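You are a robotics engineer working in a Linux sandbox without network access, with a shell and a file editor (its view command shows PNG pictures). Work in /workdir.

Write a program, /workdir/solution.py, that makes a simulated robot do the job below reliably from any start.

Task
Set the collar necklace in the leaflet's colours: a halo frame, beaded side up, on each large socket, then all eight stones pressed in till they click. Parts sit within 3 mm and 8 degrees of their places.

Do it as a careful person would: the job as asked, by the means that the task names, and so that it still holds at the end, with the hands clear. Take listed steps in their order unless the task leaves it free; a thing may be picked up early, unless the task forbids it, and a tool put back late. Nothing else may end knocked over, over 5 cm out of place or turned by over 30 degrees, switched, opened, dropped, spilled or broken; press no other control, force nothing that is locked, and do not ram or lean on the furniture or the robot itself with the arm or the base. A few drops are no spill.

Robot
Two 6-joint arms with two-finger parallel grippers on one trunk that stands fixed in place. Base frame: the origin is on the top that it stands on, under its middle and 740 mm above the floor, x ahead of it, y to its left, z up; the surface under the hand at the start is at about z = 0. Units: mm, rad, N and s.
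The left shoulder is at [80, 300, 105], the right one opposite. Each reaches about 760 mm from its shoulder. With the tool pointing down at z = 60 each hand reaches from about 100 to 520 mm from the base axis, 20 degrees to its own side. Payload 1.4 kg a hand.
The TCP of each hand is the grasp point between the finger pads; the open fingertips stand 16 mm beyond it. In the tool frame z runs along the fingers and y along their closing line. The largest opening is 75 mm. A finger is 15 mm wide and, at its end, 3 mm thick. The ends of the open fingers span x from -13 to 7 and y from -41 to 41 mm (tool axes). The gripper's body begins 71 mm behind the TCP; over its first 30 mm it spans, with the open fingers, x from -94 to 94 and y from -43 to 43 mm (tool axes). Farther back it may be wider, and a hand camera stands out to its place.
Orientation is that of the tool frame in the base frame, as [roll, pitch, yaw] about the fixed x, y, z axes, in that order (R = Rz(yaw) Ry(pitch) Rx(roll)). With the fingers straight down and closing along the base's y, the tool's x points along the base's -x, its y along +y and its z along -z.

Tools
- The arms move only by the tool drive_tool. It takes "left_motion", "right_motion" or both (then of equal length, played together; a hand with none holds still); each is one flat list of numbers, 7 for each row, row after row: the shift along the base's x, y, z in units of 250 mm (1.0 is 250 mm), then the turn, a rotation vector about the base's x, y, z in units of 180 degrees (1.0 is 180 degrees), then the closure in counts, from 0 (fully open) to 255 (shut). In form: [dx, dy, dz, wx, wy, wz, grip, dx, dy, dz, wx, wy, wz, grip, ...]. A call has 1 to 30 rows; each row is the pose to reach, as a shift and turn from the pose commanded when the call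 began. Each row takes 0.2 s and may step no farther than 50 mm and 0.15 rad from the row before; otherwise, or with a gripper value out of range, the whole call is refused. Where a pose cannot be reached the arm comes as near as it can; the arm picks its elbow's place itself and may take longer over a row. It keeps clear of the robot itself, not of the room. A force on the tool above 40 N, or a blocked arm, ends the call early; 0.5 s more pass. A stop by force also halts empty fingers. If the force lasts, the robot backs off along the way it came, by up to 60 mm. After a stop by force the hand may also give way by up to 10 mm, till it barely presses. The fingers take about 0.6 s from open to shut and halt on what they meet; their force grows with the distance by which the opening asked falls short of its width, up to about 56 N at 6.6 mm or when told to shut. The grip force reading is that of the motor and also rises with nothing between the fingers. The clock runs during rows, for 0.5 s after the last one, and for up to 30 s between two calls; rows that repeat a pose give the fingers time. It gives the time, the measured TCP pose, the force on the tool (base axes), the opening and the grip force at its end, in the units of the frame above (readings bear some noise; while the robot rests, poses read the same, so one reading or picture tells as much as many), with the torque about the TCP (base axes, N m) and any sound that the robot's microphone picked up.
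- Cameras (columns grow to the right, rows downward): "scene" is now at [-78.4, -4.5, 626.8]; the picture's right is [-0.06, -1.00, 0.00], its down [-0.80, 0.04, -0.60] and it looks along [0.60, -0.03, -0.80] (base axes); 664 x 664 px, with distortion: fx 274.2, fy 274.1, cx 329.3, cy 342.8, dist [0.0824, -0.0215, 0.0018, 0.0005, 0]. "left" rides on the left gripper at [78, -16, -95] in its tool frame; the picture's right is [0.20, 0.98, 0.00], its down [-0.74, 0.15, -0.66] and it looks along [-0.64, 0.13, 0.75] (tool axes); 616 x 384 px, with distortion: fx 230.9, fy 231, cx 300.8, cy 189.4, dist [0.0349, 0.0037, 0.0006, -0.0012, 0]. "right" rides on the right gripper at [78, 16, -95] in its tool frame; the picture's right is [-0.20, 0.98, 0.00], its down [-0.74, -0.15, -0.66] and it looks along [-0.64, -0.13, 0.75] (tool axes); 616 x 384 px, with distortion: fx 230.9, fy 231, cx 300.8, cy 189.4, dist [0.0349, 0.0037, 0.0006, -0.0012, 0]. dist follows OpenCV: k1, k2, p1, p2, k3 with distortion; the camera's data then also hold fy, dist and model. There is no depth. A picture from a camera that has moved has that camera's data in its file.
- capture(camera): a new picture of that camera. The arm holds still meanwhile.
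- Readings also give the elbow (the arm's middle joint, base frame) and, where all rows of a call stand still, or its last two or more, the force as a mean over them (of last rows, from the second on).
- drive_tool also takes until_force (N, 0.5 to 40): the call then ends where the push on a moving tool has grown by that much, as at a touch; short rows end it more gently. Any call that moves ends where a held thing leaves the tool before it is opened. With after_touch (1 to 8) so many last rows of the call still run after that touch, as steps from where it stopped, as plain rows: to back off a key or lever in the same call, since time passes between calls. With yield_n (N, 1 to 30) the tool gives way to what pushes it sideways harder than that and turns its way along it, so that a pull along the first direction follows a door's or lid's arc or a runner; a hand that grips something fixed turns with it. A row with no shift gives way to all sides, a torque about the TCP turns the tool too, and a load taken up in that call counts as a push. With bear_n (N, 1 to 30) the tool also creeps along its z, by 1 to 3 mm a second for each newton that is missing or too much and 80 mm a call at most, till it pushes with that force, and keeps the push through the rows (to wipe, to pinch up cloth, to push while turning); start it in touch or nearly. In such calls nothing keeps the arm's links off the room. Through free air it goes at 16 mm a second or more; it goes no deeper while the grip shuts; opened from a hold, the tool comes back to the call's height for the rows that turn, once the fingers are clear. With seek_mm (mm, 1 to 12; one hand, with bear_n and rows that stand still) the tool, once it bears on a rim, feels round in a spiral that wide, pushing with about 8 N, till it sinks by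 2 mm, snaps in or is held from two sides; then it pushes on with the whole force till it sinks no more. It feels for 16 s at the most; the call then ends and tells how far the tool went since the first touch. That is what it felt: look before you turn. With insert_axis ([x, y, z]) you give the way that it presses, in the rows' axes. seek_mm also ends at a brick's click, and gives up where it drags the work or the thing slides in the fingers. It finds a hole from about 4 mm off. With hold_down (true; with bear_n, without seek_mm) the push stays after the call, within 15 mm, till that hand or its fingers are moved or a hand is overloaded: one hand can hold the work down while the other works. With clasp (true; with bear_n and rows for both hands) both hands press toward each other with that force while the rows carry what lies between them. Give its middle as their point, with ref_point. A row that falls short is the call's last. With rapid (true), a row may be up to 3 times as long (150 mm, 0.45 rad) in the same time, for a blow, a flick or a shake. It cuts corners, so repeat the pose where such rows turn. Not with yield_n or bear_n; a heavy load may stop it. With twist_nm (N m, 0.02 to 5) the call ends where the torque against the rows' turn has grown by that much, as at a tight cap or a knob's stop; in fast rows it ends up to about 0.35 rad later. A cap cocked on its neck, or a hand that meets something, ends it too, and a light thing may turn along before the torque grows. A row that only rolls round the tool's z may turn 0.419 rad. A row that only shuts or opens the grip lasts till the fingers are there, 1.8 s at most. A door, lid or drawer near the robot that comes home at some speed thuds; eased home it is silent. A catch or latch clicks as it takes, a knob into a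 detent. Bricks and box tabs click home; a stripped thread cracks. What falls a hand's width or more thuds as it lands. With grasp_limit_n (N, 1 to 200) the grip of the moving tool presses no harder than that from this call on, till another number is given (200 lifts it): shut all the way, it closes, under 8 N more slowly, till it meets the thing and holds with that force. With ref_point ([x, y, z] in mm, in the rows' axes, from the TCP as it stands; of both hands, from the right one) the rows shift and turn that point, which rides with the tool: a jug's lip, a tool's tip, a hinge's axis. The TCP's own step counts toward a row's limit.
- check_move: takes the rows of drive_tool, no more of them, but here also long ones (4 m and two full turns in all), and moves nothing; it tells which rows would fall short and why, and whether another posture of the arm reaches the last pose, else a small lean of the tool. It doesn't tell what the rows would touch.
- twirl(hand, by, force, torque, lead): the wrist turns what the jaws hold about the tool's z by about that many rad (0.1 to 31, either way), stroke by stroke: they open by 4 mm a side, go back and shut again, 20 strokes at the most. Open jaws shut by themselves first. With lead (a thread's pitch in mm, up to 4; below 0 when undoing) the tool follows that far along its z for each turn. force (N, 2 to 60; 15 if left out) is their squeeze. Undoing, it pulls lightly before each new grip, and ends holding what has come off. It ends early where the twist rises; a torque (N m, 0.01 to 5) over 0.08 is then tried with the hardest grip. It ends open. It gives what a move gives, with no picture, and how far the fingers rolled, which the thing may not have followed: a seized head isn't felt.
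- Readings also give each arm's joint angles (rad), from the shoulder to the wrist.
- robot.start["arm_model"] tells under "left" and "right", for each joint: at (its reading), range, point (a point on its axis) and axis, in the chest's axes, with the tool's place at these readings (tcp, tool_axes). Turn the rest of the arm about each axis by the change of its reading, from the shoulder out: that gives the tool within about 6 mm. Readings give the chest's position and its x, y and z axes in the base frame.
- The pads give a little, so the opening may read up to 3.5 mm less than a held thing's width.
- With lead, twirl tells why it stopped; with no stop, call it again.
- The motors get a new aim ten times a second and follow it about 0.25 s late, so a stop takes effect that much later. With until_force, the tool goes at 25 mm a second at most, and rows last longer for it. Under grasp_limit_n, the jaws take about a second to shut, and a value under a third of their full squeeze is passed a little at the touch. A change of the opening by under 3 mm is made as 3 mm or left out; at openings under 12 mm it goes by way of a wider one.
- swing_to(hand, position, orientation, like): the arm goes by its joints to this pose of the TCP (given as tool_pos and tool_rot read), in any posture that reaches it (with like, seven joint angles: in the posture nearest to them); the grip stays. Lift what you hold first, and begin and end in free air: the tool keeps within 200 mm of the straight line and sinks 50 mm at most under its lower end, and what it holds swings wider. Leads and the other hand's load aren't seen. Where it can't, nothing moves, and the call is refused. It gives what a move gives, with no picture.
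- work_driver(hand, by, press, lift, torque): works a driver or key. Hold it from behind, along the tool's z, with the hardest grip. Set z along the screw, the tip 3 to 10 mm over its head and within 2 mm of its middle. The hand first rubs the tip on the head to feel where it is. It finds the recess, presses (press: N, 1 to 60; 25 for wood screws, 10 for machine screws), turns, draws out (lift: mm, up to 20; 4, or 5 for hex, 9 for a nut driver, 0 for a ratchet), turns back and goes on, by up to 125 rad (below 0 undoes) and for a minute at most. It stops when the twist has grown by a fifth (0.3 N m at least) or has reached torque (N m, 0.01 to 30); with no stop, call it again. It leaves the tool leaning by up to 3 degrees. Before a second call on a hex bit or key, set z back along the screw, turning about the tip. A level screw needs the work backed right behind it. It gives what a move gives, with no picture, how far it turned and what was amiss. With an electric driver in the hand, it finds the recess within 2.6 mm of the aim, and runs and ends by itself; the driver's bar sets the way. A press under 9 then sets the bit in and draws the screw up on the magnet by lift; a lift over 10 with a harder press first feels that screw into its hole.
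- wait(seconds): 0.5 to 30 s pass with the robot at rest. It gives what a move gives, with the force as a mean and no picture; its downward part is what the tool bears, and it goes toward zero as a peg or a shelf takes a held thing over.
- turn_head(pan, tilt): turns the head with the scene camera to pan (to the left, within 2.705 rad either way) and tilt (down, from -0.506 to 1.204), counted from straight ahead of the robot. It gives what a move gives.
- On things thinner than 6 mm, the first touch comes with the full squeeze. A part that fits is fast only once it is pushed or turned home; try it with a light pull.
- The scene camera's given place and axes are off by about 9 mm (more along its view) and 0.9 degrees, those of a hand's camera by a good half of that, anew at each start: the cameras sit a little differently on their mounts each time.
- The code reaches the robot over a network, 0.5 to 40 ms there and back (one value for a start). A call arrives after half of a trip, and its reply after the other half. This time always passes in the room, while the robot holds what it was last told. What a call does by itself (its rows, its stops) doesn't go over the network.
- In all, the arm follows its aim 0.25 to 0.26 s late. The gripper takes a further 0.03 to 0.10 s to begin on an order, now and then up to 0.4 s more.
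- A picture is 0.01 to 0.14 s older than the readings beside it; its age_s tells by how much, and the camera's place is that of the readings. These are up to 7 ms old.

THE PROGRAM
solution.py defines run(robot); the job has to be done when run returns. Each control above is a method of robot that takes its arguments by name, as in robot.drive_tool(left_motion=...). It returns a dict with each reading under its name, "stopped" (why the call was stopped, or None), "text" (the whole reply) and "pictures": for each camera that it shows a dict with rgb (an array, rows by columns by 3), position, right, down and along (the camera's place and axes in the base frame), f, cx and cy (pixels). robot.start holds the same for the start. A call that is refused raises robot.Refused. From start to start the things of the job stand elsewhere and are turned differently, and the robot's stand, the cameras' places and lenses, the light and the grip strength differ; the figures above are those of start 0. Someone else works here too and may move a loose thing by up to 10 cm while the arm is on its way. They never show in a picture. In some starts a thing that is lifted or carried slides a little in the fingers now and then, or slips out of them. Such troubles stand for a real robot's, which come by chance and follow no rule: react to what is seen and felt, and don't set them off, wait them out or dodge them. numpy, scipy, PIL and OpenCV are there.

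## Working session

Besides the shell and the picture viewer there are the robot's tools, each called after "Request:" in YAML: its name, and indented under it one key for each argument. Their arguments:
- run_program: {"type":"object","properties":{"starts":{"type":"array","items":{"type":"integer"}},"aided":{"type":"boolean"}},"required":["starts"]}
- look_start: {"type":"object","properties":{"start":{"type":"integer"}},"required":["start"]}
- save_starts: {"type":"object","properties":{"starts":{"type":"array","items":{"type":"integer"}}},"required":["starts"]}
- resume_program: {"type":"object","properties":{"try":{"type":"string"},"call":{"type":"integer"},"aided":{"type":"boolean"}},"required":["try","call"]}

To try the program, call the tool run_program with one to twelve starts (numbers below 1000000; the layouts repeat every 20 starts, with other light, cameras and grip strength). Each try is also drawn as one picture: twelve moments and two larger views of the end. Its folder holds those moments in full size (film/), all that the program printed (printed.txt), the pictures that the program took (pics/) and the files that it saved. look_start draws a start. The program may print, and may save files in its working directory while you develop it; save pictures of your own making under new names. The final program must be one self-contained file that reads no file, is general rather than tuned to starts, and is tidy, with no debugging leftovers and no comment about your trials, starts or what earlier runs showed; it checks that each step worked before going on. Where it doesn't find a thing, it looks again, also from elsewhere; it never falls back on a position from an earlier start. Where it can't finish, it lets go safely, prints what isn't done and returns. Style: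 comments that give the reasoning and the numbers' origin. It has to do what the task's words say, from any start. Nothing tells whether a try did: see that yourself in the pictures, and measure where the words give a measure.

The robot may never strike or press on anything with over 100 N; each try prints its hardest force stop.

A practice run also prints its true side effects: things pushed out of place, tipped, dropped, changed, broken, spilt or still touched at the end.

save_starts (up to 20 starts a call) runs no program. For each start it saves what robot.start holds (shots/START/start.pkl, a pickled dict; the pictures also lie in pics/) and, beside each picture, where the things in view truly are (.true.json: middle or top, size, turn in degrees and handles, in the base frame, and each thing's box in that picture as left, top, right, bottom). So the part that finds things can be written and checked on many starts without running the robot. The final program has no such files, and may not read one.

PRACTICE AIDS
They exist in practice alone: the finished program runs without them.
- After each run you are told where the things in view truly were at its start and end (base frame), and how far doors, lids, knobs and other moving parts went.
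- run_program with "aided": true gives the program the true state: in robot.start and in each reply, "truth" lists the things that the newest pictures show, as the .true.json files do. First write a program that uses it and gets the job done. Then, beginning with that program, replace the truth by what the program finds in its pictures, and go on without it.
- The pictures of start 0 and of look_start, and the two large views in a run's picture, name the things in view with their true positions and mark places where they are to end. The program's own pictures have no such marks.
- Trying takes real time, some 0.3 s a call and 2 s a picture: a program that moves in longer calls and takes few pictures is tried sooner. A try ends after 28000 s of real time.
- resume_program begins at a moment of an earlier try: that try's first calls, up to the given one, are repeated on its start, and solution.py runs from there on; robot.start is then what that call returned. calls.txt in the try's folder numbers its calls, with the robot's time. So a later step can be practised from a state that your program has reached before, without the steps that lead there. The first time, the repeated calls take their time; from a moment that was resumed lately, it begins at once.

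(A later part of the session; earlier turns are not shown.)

```bash
cd /workdir; wc -l src/*.py dev/*.py; cat src/10_base.py src/20_model.py
```

```text
   164 src/10_base.py
   155 src/20_model.py
   227 src/30_arm.py
   137 src/40_locate.py
   336 src/45_parts.py
    73 src/50_ground.py
   117 src/60_bench.py
    10 dev/build.py
    29 dev/err1.py
    33 dev/err2.py
    52 dev/exp1.py
    72 dev/exp2.py
    35 dev/exp3.py
    31 dev/exp4.py
    43 dev/exp_head.py
    21 dev/fing.py
    27 dev/fing2.py
    18 dev/fing3.py
    15 dev/fing4.py
    53 dev/fing5.py
     4 dev/fol.py
    32 dev/kin0.py
    14 dev/kp.py
    35 dev/lib0.py
    42 dev/mock.py
    36 dev/model1.py
    76 dev/model2.py
    14 dev/mont.py
    11 dev/moved.py
    23 dev/old.py
    14 dev/pic.py
  1236 dev/sol.py
    43 dev/sv.py
    27 dev/tail.py
  3255 total
from dataclasses import dataclass, field

import cv2
import numpy as np
from scipy.ndimage import gaussian_filter1d
from scipy.optimize import linear_sum_assignment
from scipy.spatial.transform import Rotation

DEG = np.pi / 180
UP = np.array([0.0, 0.0, 1.0])


class Trouble(Exception):
    """A step didn't work; the message says what was seen or felt."""


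# ---------------------------------------------------------------- geometry

def unit(v):
    v = np.asarray(v, float)
    return v / np.maximum(np.linalg.norm(v, axis=-1, keepdims=True), 1e-12)


def norm(v):
    return np.linalg.norm(v, axis=-1)


def rot(w):
    return cv2.Rodrigues(np.array(w, float))[0]


def pose(R=np.eye(3), p=(0, 0, 0)):
    T = np.eye(4)
    T[:3, :3], T[:3, 3] = R, p
    return T


def flat_pose(x, y, yaw):
    return pose(rot(yaw * UP), (x, y, 0))


def apply(T, points):
    return np.asarray(points, float) @ T[:3, :3].T + T[:3, 3]


def nudge(T, twist):
    """T shifted by twist[:3] and turned about its own origin by twist[3:]."""
    return pose(rot(twist[3:6]) @ T[:3, :3], T[:3, 3] + twist[:3])


def gap(goal, T):
    """The twist that nudges T to goal."""
    turn = Rotation.from_matrix(goal[:3, :3] @ T[:3, :3].T).as_rotvec()
    return np.r_[goal[:3, 3] - T[:3, 3], turn]


def down(yaw, lean=0.0):
    """Tool axes with the fingers down and the camera looking towards yaw.

    A positive lean tips the hand's body that way too, about the closing line.
    """
    return rot(yaw * UP) @ rot([0, lean, 0]) @ np.diag([-1.0, 1.0, -1.0])


def heading(angle):
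    return np.stack([np.cos(angle), np.sin(angle), np.zeros_like(angle)], -1)


def tilt_of(axis):
    return np.arccos(np.clip(axis[2], -1, 1))


# ------------------------------------------------------------------ cameras

class View:
    """A picture with its lens and its camera's pose T."""

    def __init__(self, picture):
        self.rgb = np.asarray(picture["rgb"], np.float32)
        self.focal = np.array([picture["f"], picture.get("fy", picture["f"])])
        self.centre = np.array([picture["cx"], picture["cy"]])
        self.dist = np.array(picture.get("dist", np.zeros(5)), float)
        u, _, vt = np.linalg.svd(np.c_[picture["right"], picture["down"], picture["along"]])
        self.T = pose(u @ vt, picture["position"])
        self.clear = np.ones(self.rgb.shape[:2], np.uint8)   # 0 where the hand hides the scene
        self.hidden = []                                     # balls round parts that hide edges

    @property
    def eye(self):
        return self.T[:3, 3]

    def project(self, points):
        """Pixels of points; those behind the camera or far outside its field land at -1000."""
        c = (np.asarray(points, float) - self.eye) @ self.T[:3, :3]
        x, y = np.moveaxis(c[..., :2] / np.maximum(c[..., 2:], 1e-3), -1, 0)
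        r = np.minimum(x * x + y * y, 4.0)
        k1, k2, p1, p2, k3 = self.dist
        g = 1 + r * (k1 + r * (k2 + r * k3))
        uv = np.stack([x * g + 2 * p1 * x * y + p2 * (r + 2 * x * x),
                       y * g + p1 * (r + 2 * y * y) + 2 * p2 * x * y], -1)
        return np.where((c[..., 2:] > 1) & (r[..., None] < 4), uv * self.focal + self.centre, -1e3)

    def rays(self, uv):
        K = np.array([[self.focal[0], 0, self.centre[0]], [0, self.focal[1], self.centre[1]], [0, 0, 1]])
        n = cv2.undistortPoints(np.array(uv, float).reshape(-1, 1, 2), K, self.dist).reshape(-1, 2)
        return unit(np.c_[n, np.ones(len(n))] @ self.T[:3, :3].T)

    def sample(self, uv, image=None, how=cv2.INTER_LINEAR):
        uv = np.atleast_2d(uv).astype(np.float32)
        grid = uv if uv.ndim == 3 else uv[:, None]
        out = cv2.remap(self.rgb if image is None else image, grid[..., 0], grid[..., 1], how)
        return out if uv.ndim == 3 else out[:, 0]

    def sees(self, points):
        return self.sample(self.project(points), self.clear, cv2.INTER_NEAREST) > 0

    def plan(self, xs, ys, z):
        """The plane at height z as seen from above, and where it is in view."""
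        uv = self.project(np.stack(np.broadcast_arrays(xs[:, None], ys[None], z), -1))
        return self.sample(uv), self.sample(uv, self.clear, cv2.INTER_NEAREST) > 0

    def edges(self, points, tangents, channel, reach):
        """Look for an edge across each model point, up to reach pixels off.

        The edge is one where the colour channel (weights of R, G, B) falls from the tangent's
        left to its right. Gives the offsets (pixels), how a shift of the point would change
        them (pixels per mm), and the edge's step (0 where there is none).
        """
        uv = self.project(points)
        along = unit(self.project(points + 0.05 * tangents) - uv)
        out = np.c_[-along[:, 1], along[:, 0]]
        steps = np.arange(-reach - 2, reach + 2.01, 0.25)
        lines = uv[:, None] + steps[:, None] * out[:, None]
        colours = self.sample(lines, how=cv2.INTER_CUBIC)
        level = (colours * np.asarray(channel, np.float32).reshape(-1, 1, 3)).sum(2)
        fall = -4 * gaussian_filter1d(level, 2, axis=1, order=1)
        i, j = np.arange(len(uv)), fall[:, 8:-8].argmax(1) + 8
        a, b, c = fall[i, j - 1], fall[i, j], fall[i, j + 1]
        offset = steps[j] + 0.125 * (a - c) / np.minimum(a - 2 * b + c, -1e-6)
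        found = (j > 8) & (j < len(steps) - 9) & (b > 2.5 + 0.04 * colours[i, j].max(1))
        for side in (-8, 8):
            found &= self.sample(lines[i, j + side], self.clear, cv2.INTER_NEAREST) > 0
        slope = np.stack([((self.project(points + 0.05 * e) - uv) * out).sum(1) for e in np.eye(3)], 1)
        return offset * found, np.where(found[:, None], slope / 0.05, 0), b * found


def twist_rows(points, slope, origin):
    """How the edge offsets change with a twist of the model about origin."""
    return np.c_[slope, np.cross(points - origin, slope)]


def robust_step(rows, offsets, information, pull, reach):
    """One step of a fit to edges, under a Gaussian prior whose mean lies at pull.

    Edges are taken as good to half a pixel; false ones are weighed down ever more strictly.
    Gives the step, its information matrix and the offsets that remain.
    """
    step = np.zeros(len(pull))
    for scale in reach * np.array([1.0, 0.6, 0.4, 0.3, 0.25, 0.25]):
        weight = 1 / (1 + ((offsets - rows @ step) / scale) ** 2) ** 2 / max(0.5, scale / 2) ** 2
        total = information + rows.T @ (rows * weight[:, None])
        step = np.linalg.solve(total, information @ pull + rows.T @ (weight * offsets))
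    return step, total, offsets - rows @ step


# ------------------------------------------------------- the kit's measures
# All in mm, measured by fitting these outlines to hand camera pictures. The job is worked in
# the board's frame: the origin on the table under its middle, x away from the robot.

BOARD_HALF = np.array([145.0, 250.0])
BOARD_Z, RIM_Z = 8.0, 12.0
POSTS = np.array([(20, 135), (20, 191), (-36, 191), (20, -135), (20, -191)], float)
POST_R, POST_Z = 5.73, 18.0                    # the white posts that the frames come on
HOLDERS = [(x, y, 6.38, 3.07) for x, y in [(-36, 135), (-92, 135), (-36, -135), (-36, -191), (-92, -135)]]
HOLDERS += [(x, y, 5.05, 2.24) for x, y in [(-92, 191), (-92, -191), (76, -135)]]   # x, y, radius, bore
HOLDER_Z = 14.5
RIM_WIDTH = 6.0
LEAFLET_X, LEAFLET_LEAN = 168.0, 31.5 * DEG     # its lower edge behind the board, and how it leans back

# The collar's frame has its origin in the middle of the neck ring; its sockets lie on two arcs
# towards -x, listed from +y to -y (from left to right for the robot).
COLLAR_ON_BOARD = (30.0, 0.0)
PLATE_Z, SOCKET_Z = 10.3, 14.0
NECK_R, BAND_R = 59.16, 66.74
LARGE_AT, LARGE_ARC, LARGE_LOBE = np.array([-54, -27, 0, 27, 54]) * DEG, 83.0, 16.66
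MINI_AT, MINI_ARC, MINI_LOBE, STEM = np.array([-19, 0, 19]) * DEG, 118.0, 10.69, 7.28
SOCKETS = np.r_[-LARGE_ARC * heading(LARGE_AT), -MINI_ARC * heading(MINI_AT)] + SOCKET_Z * UP

RED, BLUE, WARM = np.array([1.0, 0, 0]), np.array([0, 0, 1.0]), np.array([0.7, 0.3, 0])

# A finger's outline as its camera sees it: tool x, distance outward from the pad, tool z. It runs
# down the far edge, over the tip and up the outside; the ends lead on into the gripper's body.
FINGER = np.array([[-50.86, 2.31, -35.0], [-6.38, -0.45, 14.39], [4.95, 0.47, 16.96],
                   [6.19, 2.72, 16.37], [6.31, 7.58, -11.45], [6.35, 22.81, -48.0]])
TIP = np.array([-0.5, 0.0, 16.9])              # the middle between the fingers' ends


def placed(R, where, point=TIP):
    """The pose with axes R that has its point at where."""
    return pose(R, np.asarray(where, float) - R @ point)


def arc(centre, radius, first, last, z, count, inward=False):
    """Points and tangents of a level arc; its inside is the bright side unless inward."""
    a = np.linspace(first, last, count)
    points = np.r_[centre[:2], z] - radius * heading(a)
    return points, heading(a + (np.pi / 2 if inward else -np.pi / 2))


def joined(pieces):
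    return [np.concatenate(column) for column in zip(*pieces)]


def collar_outline():
    middle = np.zeros(2)
    pieces = [arc(middle, NECK_R, -148 * DEG, 148 * DEG, PLATE_Z, 100, inward=True)]
    for s in (1, -1):
        pieces.append(arc(middle, BAND_R, s * 74 * DEG, s * 148 * DEG, PLATE_Z, 28))
        for k, first, last, count in ((2, -5, 165, 22), (1, 20, 85, 8), (0, 37, 58, 3)):
            pieces.append(arc(SOCKETS[2 + s * k], LARGE_LOBE, s * first * DEG, s * last * DEG, PLATE_Z, count))
    for socket, a in zip(SOCKETS[5:], MINI_AT):
        pieces.append(arc(socket, MINI_LOBE, a - 120 * DEG, a + 120 * DEG, PLATE_Z, 20))
        for s in (1, -1):
            stem = -np.outer([101, 104, 107], heading(a)) + s * STEM * heading(a + np.pi / 2) + PLATE_Z * UP
            pieces.append((stem, np.tile(-s * heading(a), (3, 1))))
    return joined(pieces)


def board_marks():
    """The fixed white rings and posts, with the colour channel that shows each best."""
    pieces = []
    for x, y, radius, bore in HOLDERS:
        pieces.append((*arc((x, y), radius, 0, 330 * DEG, HOLDER_Z, 12), np.tile(RED, (12, 1))))
        pieces.append((*arc((x, y), bore, 0, 315 * DEG, HOLDER_Z, 8, inward=True), np.tile(RED, (8, 1))))
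    for post in POSTS:
        pieces.append((*arc(post, POST_R, 0, 330 * DEG, POST_Z, 12), np.tile(BLUE, (12, 1))))
    return joined(pieces)


def board_sides(eye):
    """The rim's top edges that stand against the table as seen from eye."""
    pieces = [(np.zeros((0, 3)),) * 3]
    for k in range(4):
        out, along = heading(k * np.pi / 2), heading((k - 1) * np.pi / 2)
        middle = out * BOARD_HALF[k % 2] + RIM_Z * UP
        if (middle - eye) @ out > 0:
            points = middle + np.outer(np.linspace(-0.96, 0.96, 30) * BOARD_HALF[1 - k % 2], along)
            pieces.append((points, np.tile(along, (30, 1)), np.tile(WARM, (30, 1))))
    return joined(pieces)


COLLAR_EDGE, BOARD_MARKS = collar_outline(), board_marks()


def on_collar(xy, margin=0.0):
    """Whether points of the collar's frame lie over its plate, widened by margin."""
    x, y = np.moveaxis(np.asarray(xy)[..., :2], -1, 0)
    r, a = np.hypot(x, y), np.abs(np.arctan2(y, -x))
    inside = (r > NECK_R - margin) & (r < np.where(a < 62 * DEG, 92, BAND_R) + margin) & (a < 152 * DEG)
    for k, socket in enumerate(SOCKETS):
        inside |= np.hypot(x - socket[0], y - socket[1]) < (LARGE_LOBE if k < 5 else MINI_LOBE) + margin
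    for b in MINI_AT:
        inside |= (np.abs(y * np.cos(b) - x * np.sin(b)) < STEM + margin) & (x < 0) & (r > 90) & (r < MINI_ARC)
    return inside


def finger_points(outline, side, opening):
    return (outline + [0, opening / 2, 0]) * [1, side, 1]


def finger_edges(opening, eye):
    """Points and tangents of both fingers' outlines in the tool's frame."""
    pieces = []
    for side in (1, -1):
        corners = finger_points(FINGER, side, opening)
        for k, count in enumerate((30, 3, 2, 14, 24)):
            # The pad's far edge is an outline only while the camera sees that pad.
            if k < 2 and opening / 2 - side * eye[1] < 2:
                continue
            a, b = corners[k:k + 2]
            margin = 0.08 if count > 3 else 0.3
            pieces.append((a + np.outer(np.linspace(margin, 1 - margin, count), b - a),
                           np.tile(side * unit(b - a), (count, 1))))
    return joined(pieces)


def hand_mask(view, opening):
    """1 where a view, posed in the tool's frame, sees past the gripper."""
    mask = np.ones(view.rgb.shape[:2], np.uint8)
    hulls = [np.array([[x, y, z] for x in (14, 20) for y in (-52, 52) for z in (-68, -100)])]
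    for side in (1, -1):
        root = np.array([[-75, 0, -62], [10, 0, -62], [11, 26, -56], [6, 26, -80], [-60, 26, -62]])
        hulls += [finger_points(np.r_[FINGER[1:5], [[-27, 0, -10], [6, 0, -11]]], side, opening),
                  finger_points(np.r_[FINGER[[0, 4, 5]], [[-27, 0, -10], [6, 0, -11]], root], side, opening)]
    for corners in hulls:
        # Straight lines bend in the lens, so the corners are joined by points in between.
        share = np.linspace(0, 1, 9)[:, None, None, None]
        uv = view.project(corners[None] * share + corners[:, None] * (1 - share)).reshape(-1, 2)
        cv2.fillConvexPoly(mask, cv2.convexHull(np.round(uv[uv[:, 0] > -999]).astype(np.int32)), 0)
    return cv2.erode(mask, np.ones((3, 3), np.uint8))


def fit_mount(views, openings, nominal):
    """The camera's true pose in the tool's frame, from the fingers that it sees."""
    information = np.diag(1 / np.array([6, 6, 6, 0.4 * DEG, 0.4 * DEG, 0.4 * DEG]) ** 2)
    mount = nominal
    for reach in (22, 14, 8, 4, 2, 1.5):
        rows, offsets = [], []
        for view, opening in zip(views, openings):
            view.T = mount
            points, tangents = finger_edges(opening, view.eye)
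            offset, slope, step = view.edges(points, tangents, (0.3, 0.2, 0.5), reach)
            rows.append(-twist_rows(points, slope, view.eye)[step > 0])
            offsets.append(offset[step > 0])
        twist, _, rest = robust_step(np.concatenate(rows), np.concatenate(offsets), information,
                                     gap(nominal, mount), reach)
        mount = nudge(mount, twist)
    return mount, (np.abs(rest) < 0.5).sum() / len(views)
```

```bash
cd /workdir; cat src/30_arm.py src/40_locate.py
```

```text
# ---------------------------------------------------------------- the arms

JOINTS = [0, 1, 3, 4, 5, 6]          # the third of the seven readings is no joint
# Half widths of the joints' friction: a joint stays put till its order is that far ahead.
FRICTION = np.array([0.22, 0.85, 0.25, 0.2, 0.4, 0.3]) * DEG
STIFFNESS = np.array([80, 80, 80, 40, 10, 10]) * 1000.0    # N mm per rad, from pushes on the table
PLAY = 0.17 * DEG                    # half the play between a motor and its link

# What the readings don't tell about an arm, learnt from every picture of the board.
OFFSET, BASE, SLACK, SAG, WRIST, STRAY = (slice(0, 6), slice(6, 9), slice(9, 15), slice(15, 18),
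                                          slice(18, 24), slice(24, 30))
DOUBT = np.r_[np.array([3, 2, 2, 2, 2, 2]) * DEG, 12, 12, 1.5, [0.08 * DEG] * 6, [0.3 * DEG] * 3,
              [0.7] * 3, [0.3 * DEG] * 3, [0.06 * DEG] * 6]


class Arm:
    """One arm. Its poses are those of the true tool in the board's frame."""

    def __init__(self, robot, side, board):
        self.robot, self.side = robot, side
        start = robot.start
        model = start["arm_model"][side]
        chest = pose(np.transpose(start["chest axes"]), start["chest position"])
        self.zero = np.array(model["at"])[JOINTS]
        self.limits = np.array(model["range"])[JOINTS]
        self.axes = unit(np.array(model["axis"])[JOINTS] @ chest[:3, :3].T)
        self.pivots = apply(chest, np.array(model["point"])[JOINTS])
        self.home = chest @ pose(Rotation.from_matrix(np.transpose(model["tool_axes"])).as_matrix(), model["tcp"])
        self.to_board = np.linalg.inv(board)
        self.foot = apply(self.to_board, self.pivots[0]) * [1, 1, 0]

        self.state, self.spread = np.zeros(len(DOUBT)), np.diag(DOUBT ** 2)
        self.state[SLACK.start] = -PLAY
        self.slack = np.zeros(6)
        self.q, self.grip = self.zero, 0
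        self.read(start)
        self.order = self.q.copy()       # the motors' aim, counted from the middle of their friction

        view = View(start["pictures"][side])
        self.mount = np.linalg.inv(self.chain(self.q)[0]) @ view.T
        self.mount, self.mount_edges = fit_mount([view], [self.opening], self.mount)

    # -- where it is

    def chain(self, q):
        """The tool's pose in the base frame by the arm model, its Jacobian and the joints' places."""
        T, axes, pivots = np.eye(4), [], []
        for axis, pivot, angle in zip(self.axes, self.pivots, q - self.zero):
            axes.append(T[:3, :3] @ axis)
            pivots.append(apply(T, pivot))
            turn = rot(axis * angle)
            T = T @ pose(turn, pivot - turn @ pivot)
        T, axes, pivots = T @ self.home, np.array(axes), np.array(pivots)
        return T, np.r_[np.cross(axes, T[:3, 3] - pivots).T, axes.T], pivots

    def true(self, q, slack=None):
        """The tool's true pose at readings q, and its derivatives by the state and by q."""
        x, slack = self.state, self.slack if slack is None else slack
        T, _, pivots = self.chain(q)
        # The hand's weight bends the three pitch joints by its lever about each.
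        hand = (T[:3, 3] + pivots[5]) / 2
        lever = np.cross(hand - pivots[1:4], -UP) @ rot((q[0] - self.zero[0]) * UP) @ self.axes[1] / 300
        T, J, _ = self.chain(q + x[OFFSET] + x[STRAY] + x[SLACK] * slack + np.r_[0, x[SAG] * lever, 0, 0])
        T = self.to_board @ T @ nudge(np.eye(4), x[WRIST])
        T[:3, 3] += x[BASE]
        J = np.kron(np.eye(2), self.to_board[:3, :3]) @ J
        H = np.c_[J, np.eye(6)[:, :3], J * slack, J[:, 1:4] * lever, np.kron(np.eye(2), T[:3, :3]), J]
        return T, H, J

    @property
    def tool(self):
        return self.true(self.q)[0]

    def read(self, reply):
        """Take in a reply's readings. The pose is read more finely than the joints, so use both."""
        self.reply = reply
        self.opening = reply[self.side + "_grip_width"]
        q = np.array(reply[self.side + "_joint angles"])[JOINTS]
        T, J, _ = self.chain(q)
        told = pose(Rotation.from_euler("xyz", reply[self.side + "_tool_rot"]).as_matrix(),
                    reply[self.side + "_tool_pos"])
        weight = 1 / np.array([0.2, 0.2, 0.2, 0.001, 0.001, 0.001])
        A = J * weight[:, None]
        q = q + np.linalg.solve(A.T @ A + np.eye(6) / 0.001 ** 2, A.T @ (gap(told, T) * weight))
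        moved, self.q = q - self.q, q
        self.slack = np.clip(self.slack + moved / PLAY, -1, 1)
        # The stray part of a joint's error is drawn anew as the joint moves.
        keep = np.ones(len(DOUBT))
        keep[STRAY] = 0.9 * np.exp(-np.abs(moved) / (2 * DEG))
        self.state *= keep
        self.spread = self.spread * np.outer(keep, keep) + np.diag((1 - keep ** 2) * DOUBT ** 2)

    def doubt(self):
        """Covariance of the tool's pose."""
        H = self.true(self.q)[1]
        return H @ self.spread @ H.T

    def learn(self, seen, covariance):
        """Kalman update by a picture: the tool's pose and covariance after the fit to its edges."""
        before = self.state.copy()
        for _ in range(3):
            T, H, _ = self.true(self.q)
            prior = H @ self.spread @ H.T
            gain = self.spread @ H.T @ np.linalg.inv(prior)
            self.state = before + gain @ (gap(seen, T) + H @ (self.state - before))
        self.spread = self.spread - gain @ (prior - covariance) @ gain.T
        self.spread = (self.spread + self.spread.T) / 2

    def solve(self, goal, seed=None):
        """Joint readings that put the tool at goal, or None where they lie out of range."""
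        if seed is None:
            # Start from the elbow-up posture, turned towards the goal and rolled to its yaw.
            aim = np.linalg.inv(self.to_board) @ goal
            to_wrist = apply(aim, (-44, 0, -165)) - self.pivots[0]
            bearing = np.arctan2(to_wrist[1], to_wrist[0])
            yaw = np.arctan2(-aim[0, 1], aim[1, 1])
            seed = np.r_[bearing, 0.55, 1.2, 1.4, np.pi / 2, (bearing - yaw + np.pi) % (2 * np.pi) - np.pi]
        q = np.array(seed, float)
        for _ in range(25):
            T, _, J = self.true(q, np.clip(self.slack + (q - self.q) / PLAY, -1, 1))
            step = np.linalg.lstsq(J, gap(goal, T), rcond=None)[0]
            q += step * min(1, 0.5 / max(np.abs(step).max(), 1e-9))
            if np.abs(step).max() < 3e-4:
                return q if self.room(q) > 0 else None
        return None

    def room(self, q):
        """The least way from q to a joint's limit, less what friction takes."""
        return (np.minimum(q - self.limits[:, 0], self.limits[:, 1] - q) - FRICTION - 0.7 * DEG).min()

    def capture(self):
        view = View(self.robot.capture(camera=self.side)["pictures"][self.side])
        view.T = self.mount
        view.clear = hand_mask(view, self.opening)
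        view.T = self.tool @ self.mount
        return view

    # -- moving

    def send(self, orders, opening=None, **options):
        """Send rows given as joint orders; gives the reply."""
        if opening is not None:
            self.grip = int(round(np.clip(255 * (1 - opening / 75), 0, 255)))
        origin, last, rows = self.chain(self.order)[0], self.order, []
        for order in orders:
            # A row may span 50 mm and 0.15 rad; a longer one is cut up.
            stride = gap(self.chain(order)[0], self.chain(last)[0])
            count = int(max(norm(stride[:3]) / 46, norm(stride[3:]) / 0.14)) + 1
            for between in np.linspace(last, order, count + 1)[1:]:
                twist = gap(self.chain(between)[0], origin)
                rows += [*map(float, twist[:3] / 250), *map(float, twist[3:] / np.pi), self.grip]
            last = order
        reply = self.robot.drive_tool(**{self.side + "_motion": rows}, **options)
        self.order = np.array(orders[-1])
        self.read(reply)
        return reply

    def follow(self, path, opening=None, free=True, **options):
        """Take the joints along path, each order ahead of its joint by the friction."""
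        path, first = np.array(path), self.q
        steps = np.diff(np.r_[[first], path], axis=0)
        moving = np.abs(path - first).max(0) > 0.03 * DEG
        way = np.sign(steps) * moving
        for i in range(1, len(way)):
            way[i] = np.where(np.abs(steps[i]) > 1e-5, way[i], way[i - 1])
        orders = list(path + way * FRICTION)
        reply = self.send(orders + orders[-1:], opening, **options)
        event('follow',side=self.side,first=first,goal=path[-1],q=self.q,way=way[-1],last=self.slack,free=free,n=len(path))  #dbg
        if free:
            self.settle(first, way[-1], reply["stopped"] is None)
        return reply

    def settle(self, first, way, whole):
        """After a move through free air, tell from the readings where the orders stand.

        A joint that moved trails its order by about the friction, so no error can pile up, whatever
        a stop has done to the order. Joints land some 0.2 degrees at random, so a short move's
        lesson is taken only in part.
        """
        moved = np.abs(self.q - first)
        lead = np.clip(self.order - self.q, -FRICTION, FRICTION)
        lead = np.where((moved > 0.12 * DEG) & (way != 0), way * FRICTION, lead) * whole
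        trust = np.where(moved > 2 * DEG, 0.75, 0.45) if whole else 1.0
        self.order += trust * (self.q + lead - self.order)

    def line(self, first, last, pace):
        """Joint path that takes the fingertips straight from first to last, softly at both ends."""
        here, goal = self.true(first)[0], self.true(last)[0]
        start, end = apply(here, TIP), apply(goal, TIP)
        length = max(norm(end - start) / pace, norm(gap(goal, here)[3:]) / 0.08, np.abs(last - first).max() / 0.09)
        count = int(np.ceil(length)) + (length > 1)
        path = []
        for share in np.arange(1, count) / count:
            share = 0.6 * share + 0.4 * share * share * (3 - 2 * share)
            # The joints' even way gives the turn, so the wrist never rolls through its limit.
            even = first + share * (last - first)
            T, tip = self.true(even)[0], start + share * (end - start)
            q = self.solve(placed(T[:3, :3], tip), even)
            if q is None:
                # Round the arm's own foot: keep to the joints' way, but at the line's height.
                q = self.solve(placed(T[:3, :3], np.r_[apply(T, TIP)[:2], tip[2]]), even)
            path.append(even if q is None else q)
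        return path + [last]

    def route(self, goals, pace):
        """Joint path through the poses in straight lines, at pace mm a row; None if out of reach."""
        path = [self.q]
        for goal in goals:
            near = norm(gap(goal, self.true(path[-1])[0])[3:]) < 0.3
            end = self.solve(goal, path[-1] if near else None)
            if end is None:
                return None
            path += self.line(path[-1], end, pace)
        return path[1:]

    def play(self, path, opening=None):
        if path is None:
            raise Trouble(f"the {self.side} hand can't reach where it should go")
        for piece in np.array_split(path, len(path) // 24 + 1):
            stopped = self.follow(piece, opening)["stopped"]
            if stopped:
                raise Trouble(f"the {self.side} hand was stopped: {stopped}")

    def move(self, goal, opening=None, pace=12.0):
        self.play(self.route([goal], pace), opening)


# ------------------------------------------------- finding board and collar

def best_match(image, valid, shape, xs, ys, half, yaws, border=0):
    """Place and yaw at which shape(points), a pattern of plus and minus, fits a plan best.

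    The pattern spans half to every side; its middle keeps border cells from the plan's ends.
    """
    pitch = xs[1] - xs[0]
    count = int(half / pitch)
    span = np.arange(-count, count + 1) * pitch
    grid = np.stack(np.broadcast_arrays(span[:, None], span[None], 0.0), -1)
    best = (-np.inf,)
    for yaw in yaws:
        pattern = shape(grid @ rot(yaw * UP)).astype(np.float32)
        score = cv2.filter2D((image * valid).astype(np.float32), -1, pattern / np.abs(pattern).sum(),
                             borderType=cv2.BORDER_CONSTANT)
        score = score[border:len(xs) - border, border:len(ys) - border]
        i, j = np.unravel_index(score.argmax(), score.shape)
        best = max(best, (score[i, j], xs[i + border], ys[j + border], yaw))
    return np.array(best[1:]), best[0]


def contrast(level, valid, width):
    """The logarithm of level over its mean round about, which takes out light and shade."""
    level, valid = np.log(level + 12), valid.astype(np.float32)
    mean = cv2.GaussianBlur(level * valid, (0, 0), width) / (cv2.GaussianBlur(valid, (0, 0), width) + 1e-3)
    return np.clip(level - mean, -0.5, 0.5)


def match_collar(view, middle, within, yaws):
    xs, ys = (c + np.arange(-within - 135, within + 135, 1.5) for c in middle[:2])
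    colours, valid = view.plan(xs, ys, PLATE_Z)

    def shape(points):
        plate = on_collar(points)
        border = on_collar(points, 7) & ~plate
        edge = plate & ~on_collar(points, -7)
        return edge / edge.sum() - border / border.sum()

    return best_match(contrast(colours[..., 0], valid, 8), valid, shape, xs, ys, 138, yaws, border=90)


def match_board(view):
    """The board's place in the base frame: a blue oblong that its table frames in warm colours."""
    xs, ys = np.arange(-50, 800, 4.0), np.arange(-750, 750, 4.0)
    colours, valid = view.plan(xs, ys, RIM_Z)
    blue = (colours[..., 2] - colours[..., 0]) / (colours[..., 2] + colours[..., 0] + 20)

    def shape(points):
        beyond = (np.abs(points[..., :2]) - BOARD_HALF).max(-1)
        return (np.abs(beyond) < 24) * -np.sign(beyond)

    return best_match(np.clip(blue, -0.15, 0.15), valid, shape, xs, ys, 320, np.arange(-30, 31, 2) * DEG)


def track(view, carrier, covariance, collar, collar_doubt, reaches, start=None):
    """Fit a view's pose and the collar's place to the edges of board and collar.

    carrier is the pose that the camera rides on and covariance that pose's; collar is (x, y, yaw)
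    with its doubt. Gives both anew, the carrier's covariance, and for the board and the collar
    how many edge points fit and how many should have been seen.
    """
    mount = np.linalg.inv(carrier) @ view.T
    information = np.zeros((9, 9))
    information[:6, :6], information[6:, 6:] = np.linalg.inv(covariance), np.diag(np.power(collar_doubt, -2.0))
    T, place = start or (carrier, collar)
    for reach in reaches:
        view.T = T @ mount
        lying = flat_pose(*place)
        loose = apply(lying, COLLAR_EDGE[0]), COLLAR_EDGE[1] @ lying[:3, :3].T
        points, tangents, channels = joined([(*loose, np.tile(RED, (len(loose[0]), 1))),
                                             BOARD_MARKS, board_sides(view.eye)])
        of_collar = np.arange(len(points)) < len(loose[0])
        offset, slope, step = view.edges(points, tangents, channels, reach)
        shown = view.sees(points)
        for centre, radius in view.hidden:
            shown &= norm(np.cross(unit(points - view.eye), centre - view.eye)) > radius
        slope = slope * shown[:, None]
        rows = np.c_[-twist_rows(points, slope, T[:3, 3]),
                     twist_rows(points, slope, lying[:3, 3])[:, [0, 1, 5]] * of_collar[:, None]]
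        twist, total, rest = robust_step(rows, offset, information, np.r_[gap(carrier, T), collar - place], reach)
        T, place = nudge(T, twist), place + twist[6:]
    view.T = T @ mount
    fits = shown & (step > 0) & (np.abs(rest) < 0.6)
    counts = [((fits & group).sum(), (shown & group).sum()) for group in (~of_collar, of_collar)]
    return T, place, np.linalg.inv(total)[:6, :6], counts


def find_board(picture):
    """From a scene picture: the board's pose in the base frame, the view in the board's frame, the collar."""
    view = View(picture)
    told = view.T
    view.T = np.linalg.inv(flat_pose(*match_board(view)[0])) @ told
    collar, _ = match_collar(view, COLLAR_ON_BOARD, 110, np.arange(-30, 31, 5) * DEG)
    covariance = np.diag(np.r_[15, 15, 15, [1.5 * DEG] * 3] ** 2)
    _, collar, _, counts = track(view, view.T, covariance, collar, (5, 5, 3 * DEG), (5, 4, 3, 2, 1.5))
    if min(fit / max(shown, 1) for fit, shown in counts) < 0.55:
        return None
    # The camera is better placed by the board than by its own data; those only say where the
    # board lies on the level table: the yaw, and the spot under the camera.
    turn = told[:3, :3] @ view.T[:3, :3].T
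    yaw = np.arctan2(turn[1, 0] - turn[0, 1], turn[0, 0] + turn[1, 1])
    return flat_pose(*(told[:3, 3] - rot(yaw * UP) @ view.eye)[:2], yaw), view, collar


def locate(arm, view, collar, collar_doubt):
    """Place a hand's view by the board and the collar, and teach the arm what was learnt.

    Gives the collar's place, or None where the collar doesn't show as it should.
    """
    carrier, covariance = arm.tool, arm.doubt()
    rough = np.sqrt(np.trace(covariance[:3, :3])) > 6
    start, reaches = None, (5, 3, 2, 1.5)
    if rough:
        # Too far off for edges: shift the arm till the collar lies where it is known to lie.
        found, _ = match_collar(view, collar, 50, collar[2] + np.arange(-9, 10, 3) * DEG)
        start = flat_pose(*collar) @ np.linalg.inv(flat_pose(*found)) @ carrier, collar
        reaches = (12, 10, 8, 6, 4, 3, 2, 1.5)
    T, place, after, counts = track(view, carrier, covariance, collar, collar_doubt, reaches, start)
    (board_fit, board_shown), (collar_fit, collar_shown) = counts
    if not rough and collar_shown > 60 and collar_fit < 0.45 * collar_shown:
        # The collar is loose and may have been moved: search for it afresh.
        view.T = carrier @ arm.mount
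        found, _ = match_collar(view, collar, 110, collar[2] + np.arange(-60, 61, 4) * DEG)
        again = track(view, carrier, covariance, found, (4, 4, 4 * DEG), (8, 5, 3, 2, 1.5))
        note('collar search',collar_fit,collar_shown,found,again[3])  #dbg
        if again[3][1][0] > max(1.3 * collar_fit, 50):
            T, place, after, counts = again
            (board_fit, board_shown), (collar_fit, collar_shown) = counts
    view.placed = board_fit + collar_fit > max(0.35 * (board_shown + collar_shown), 100 if rough else 20)
    event('locate',side=arm.side,gap=gap(T,carrier),counts=counts,place=place,placed=view.placed,T=T)  #dbg
    if view.placed:
        arm.learn(T, after)
    view.T = arm.tool @ arm.mount
    return place if view.placed and collar_fit > max(40, 0.4 * collar_shown) else None
```

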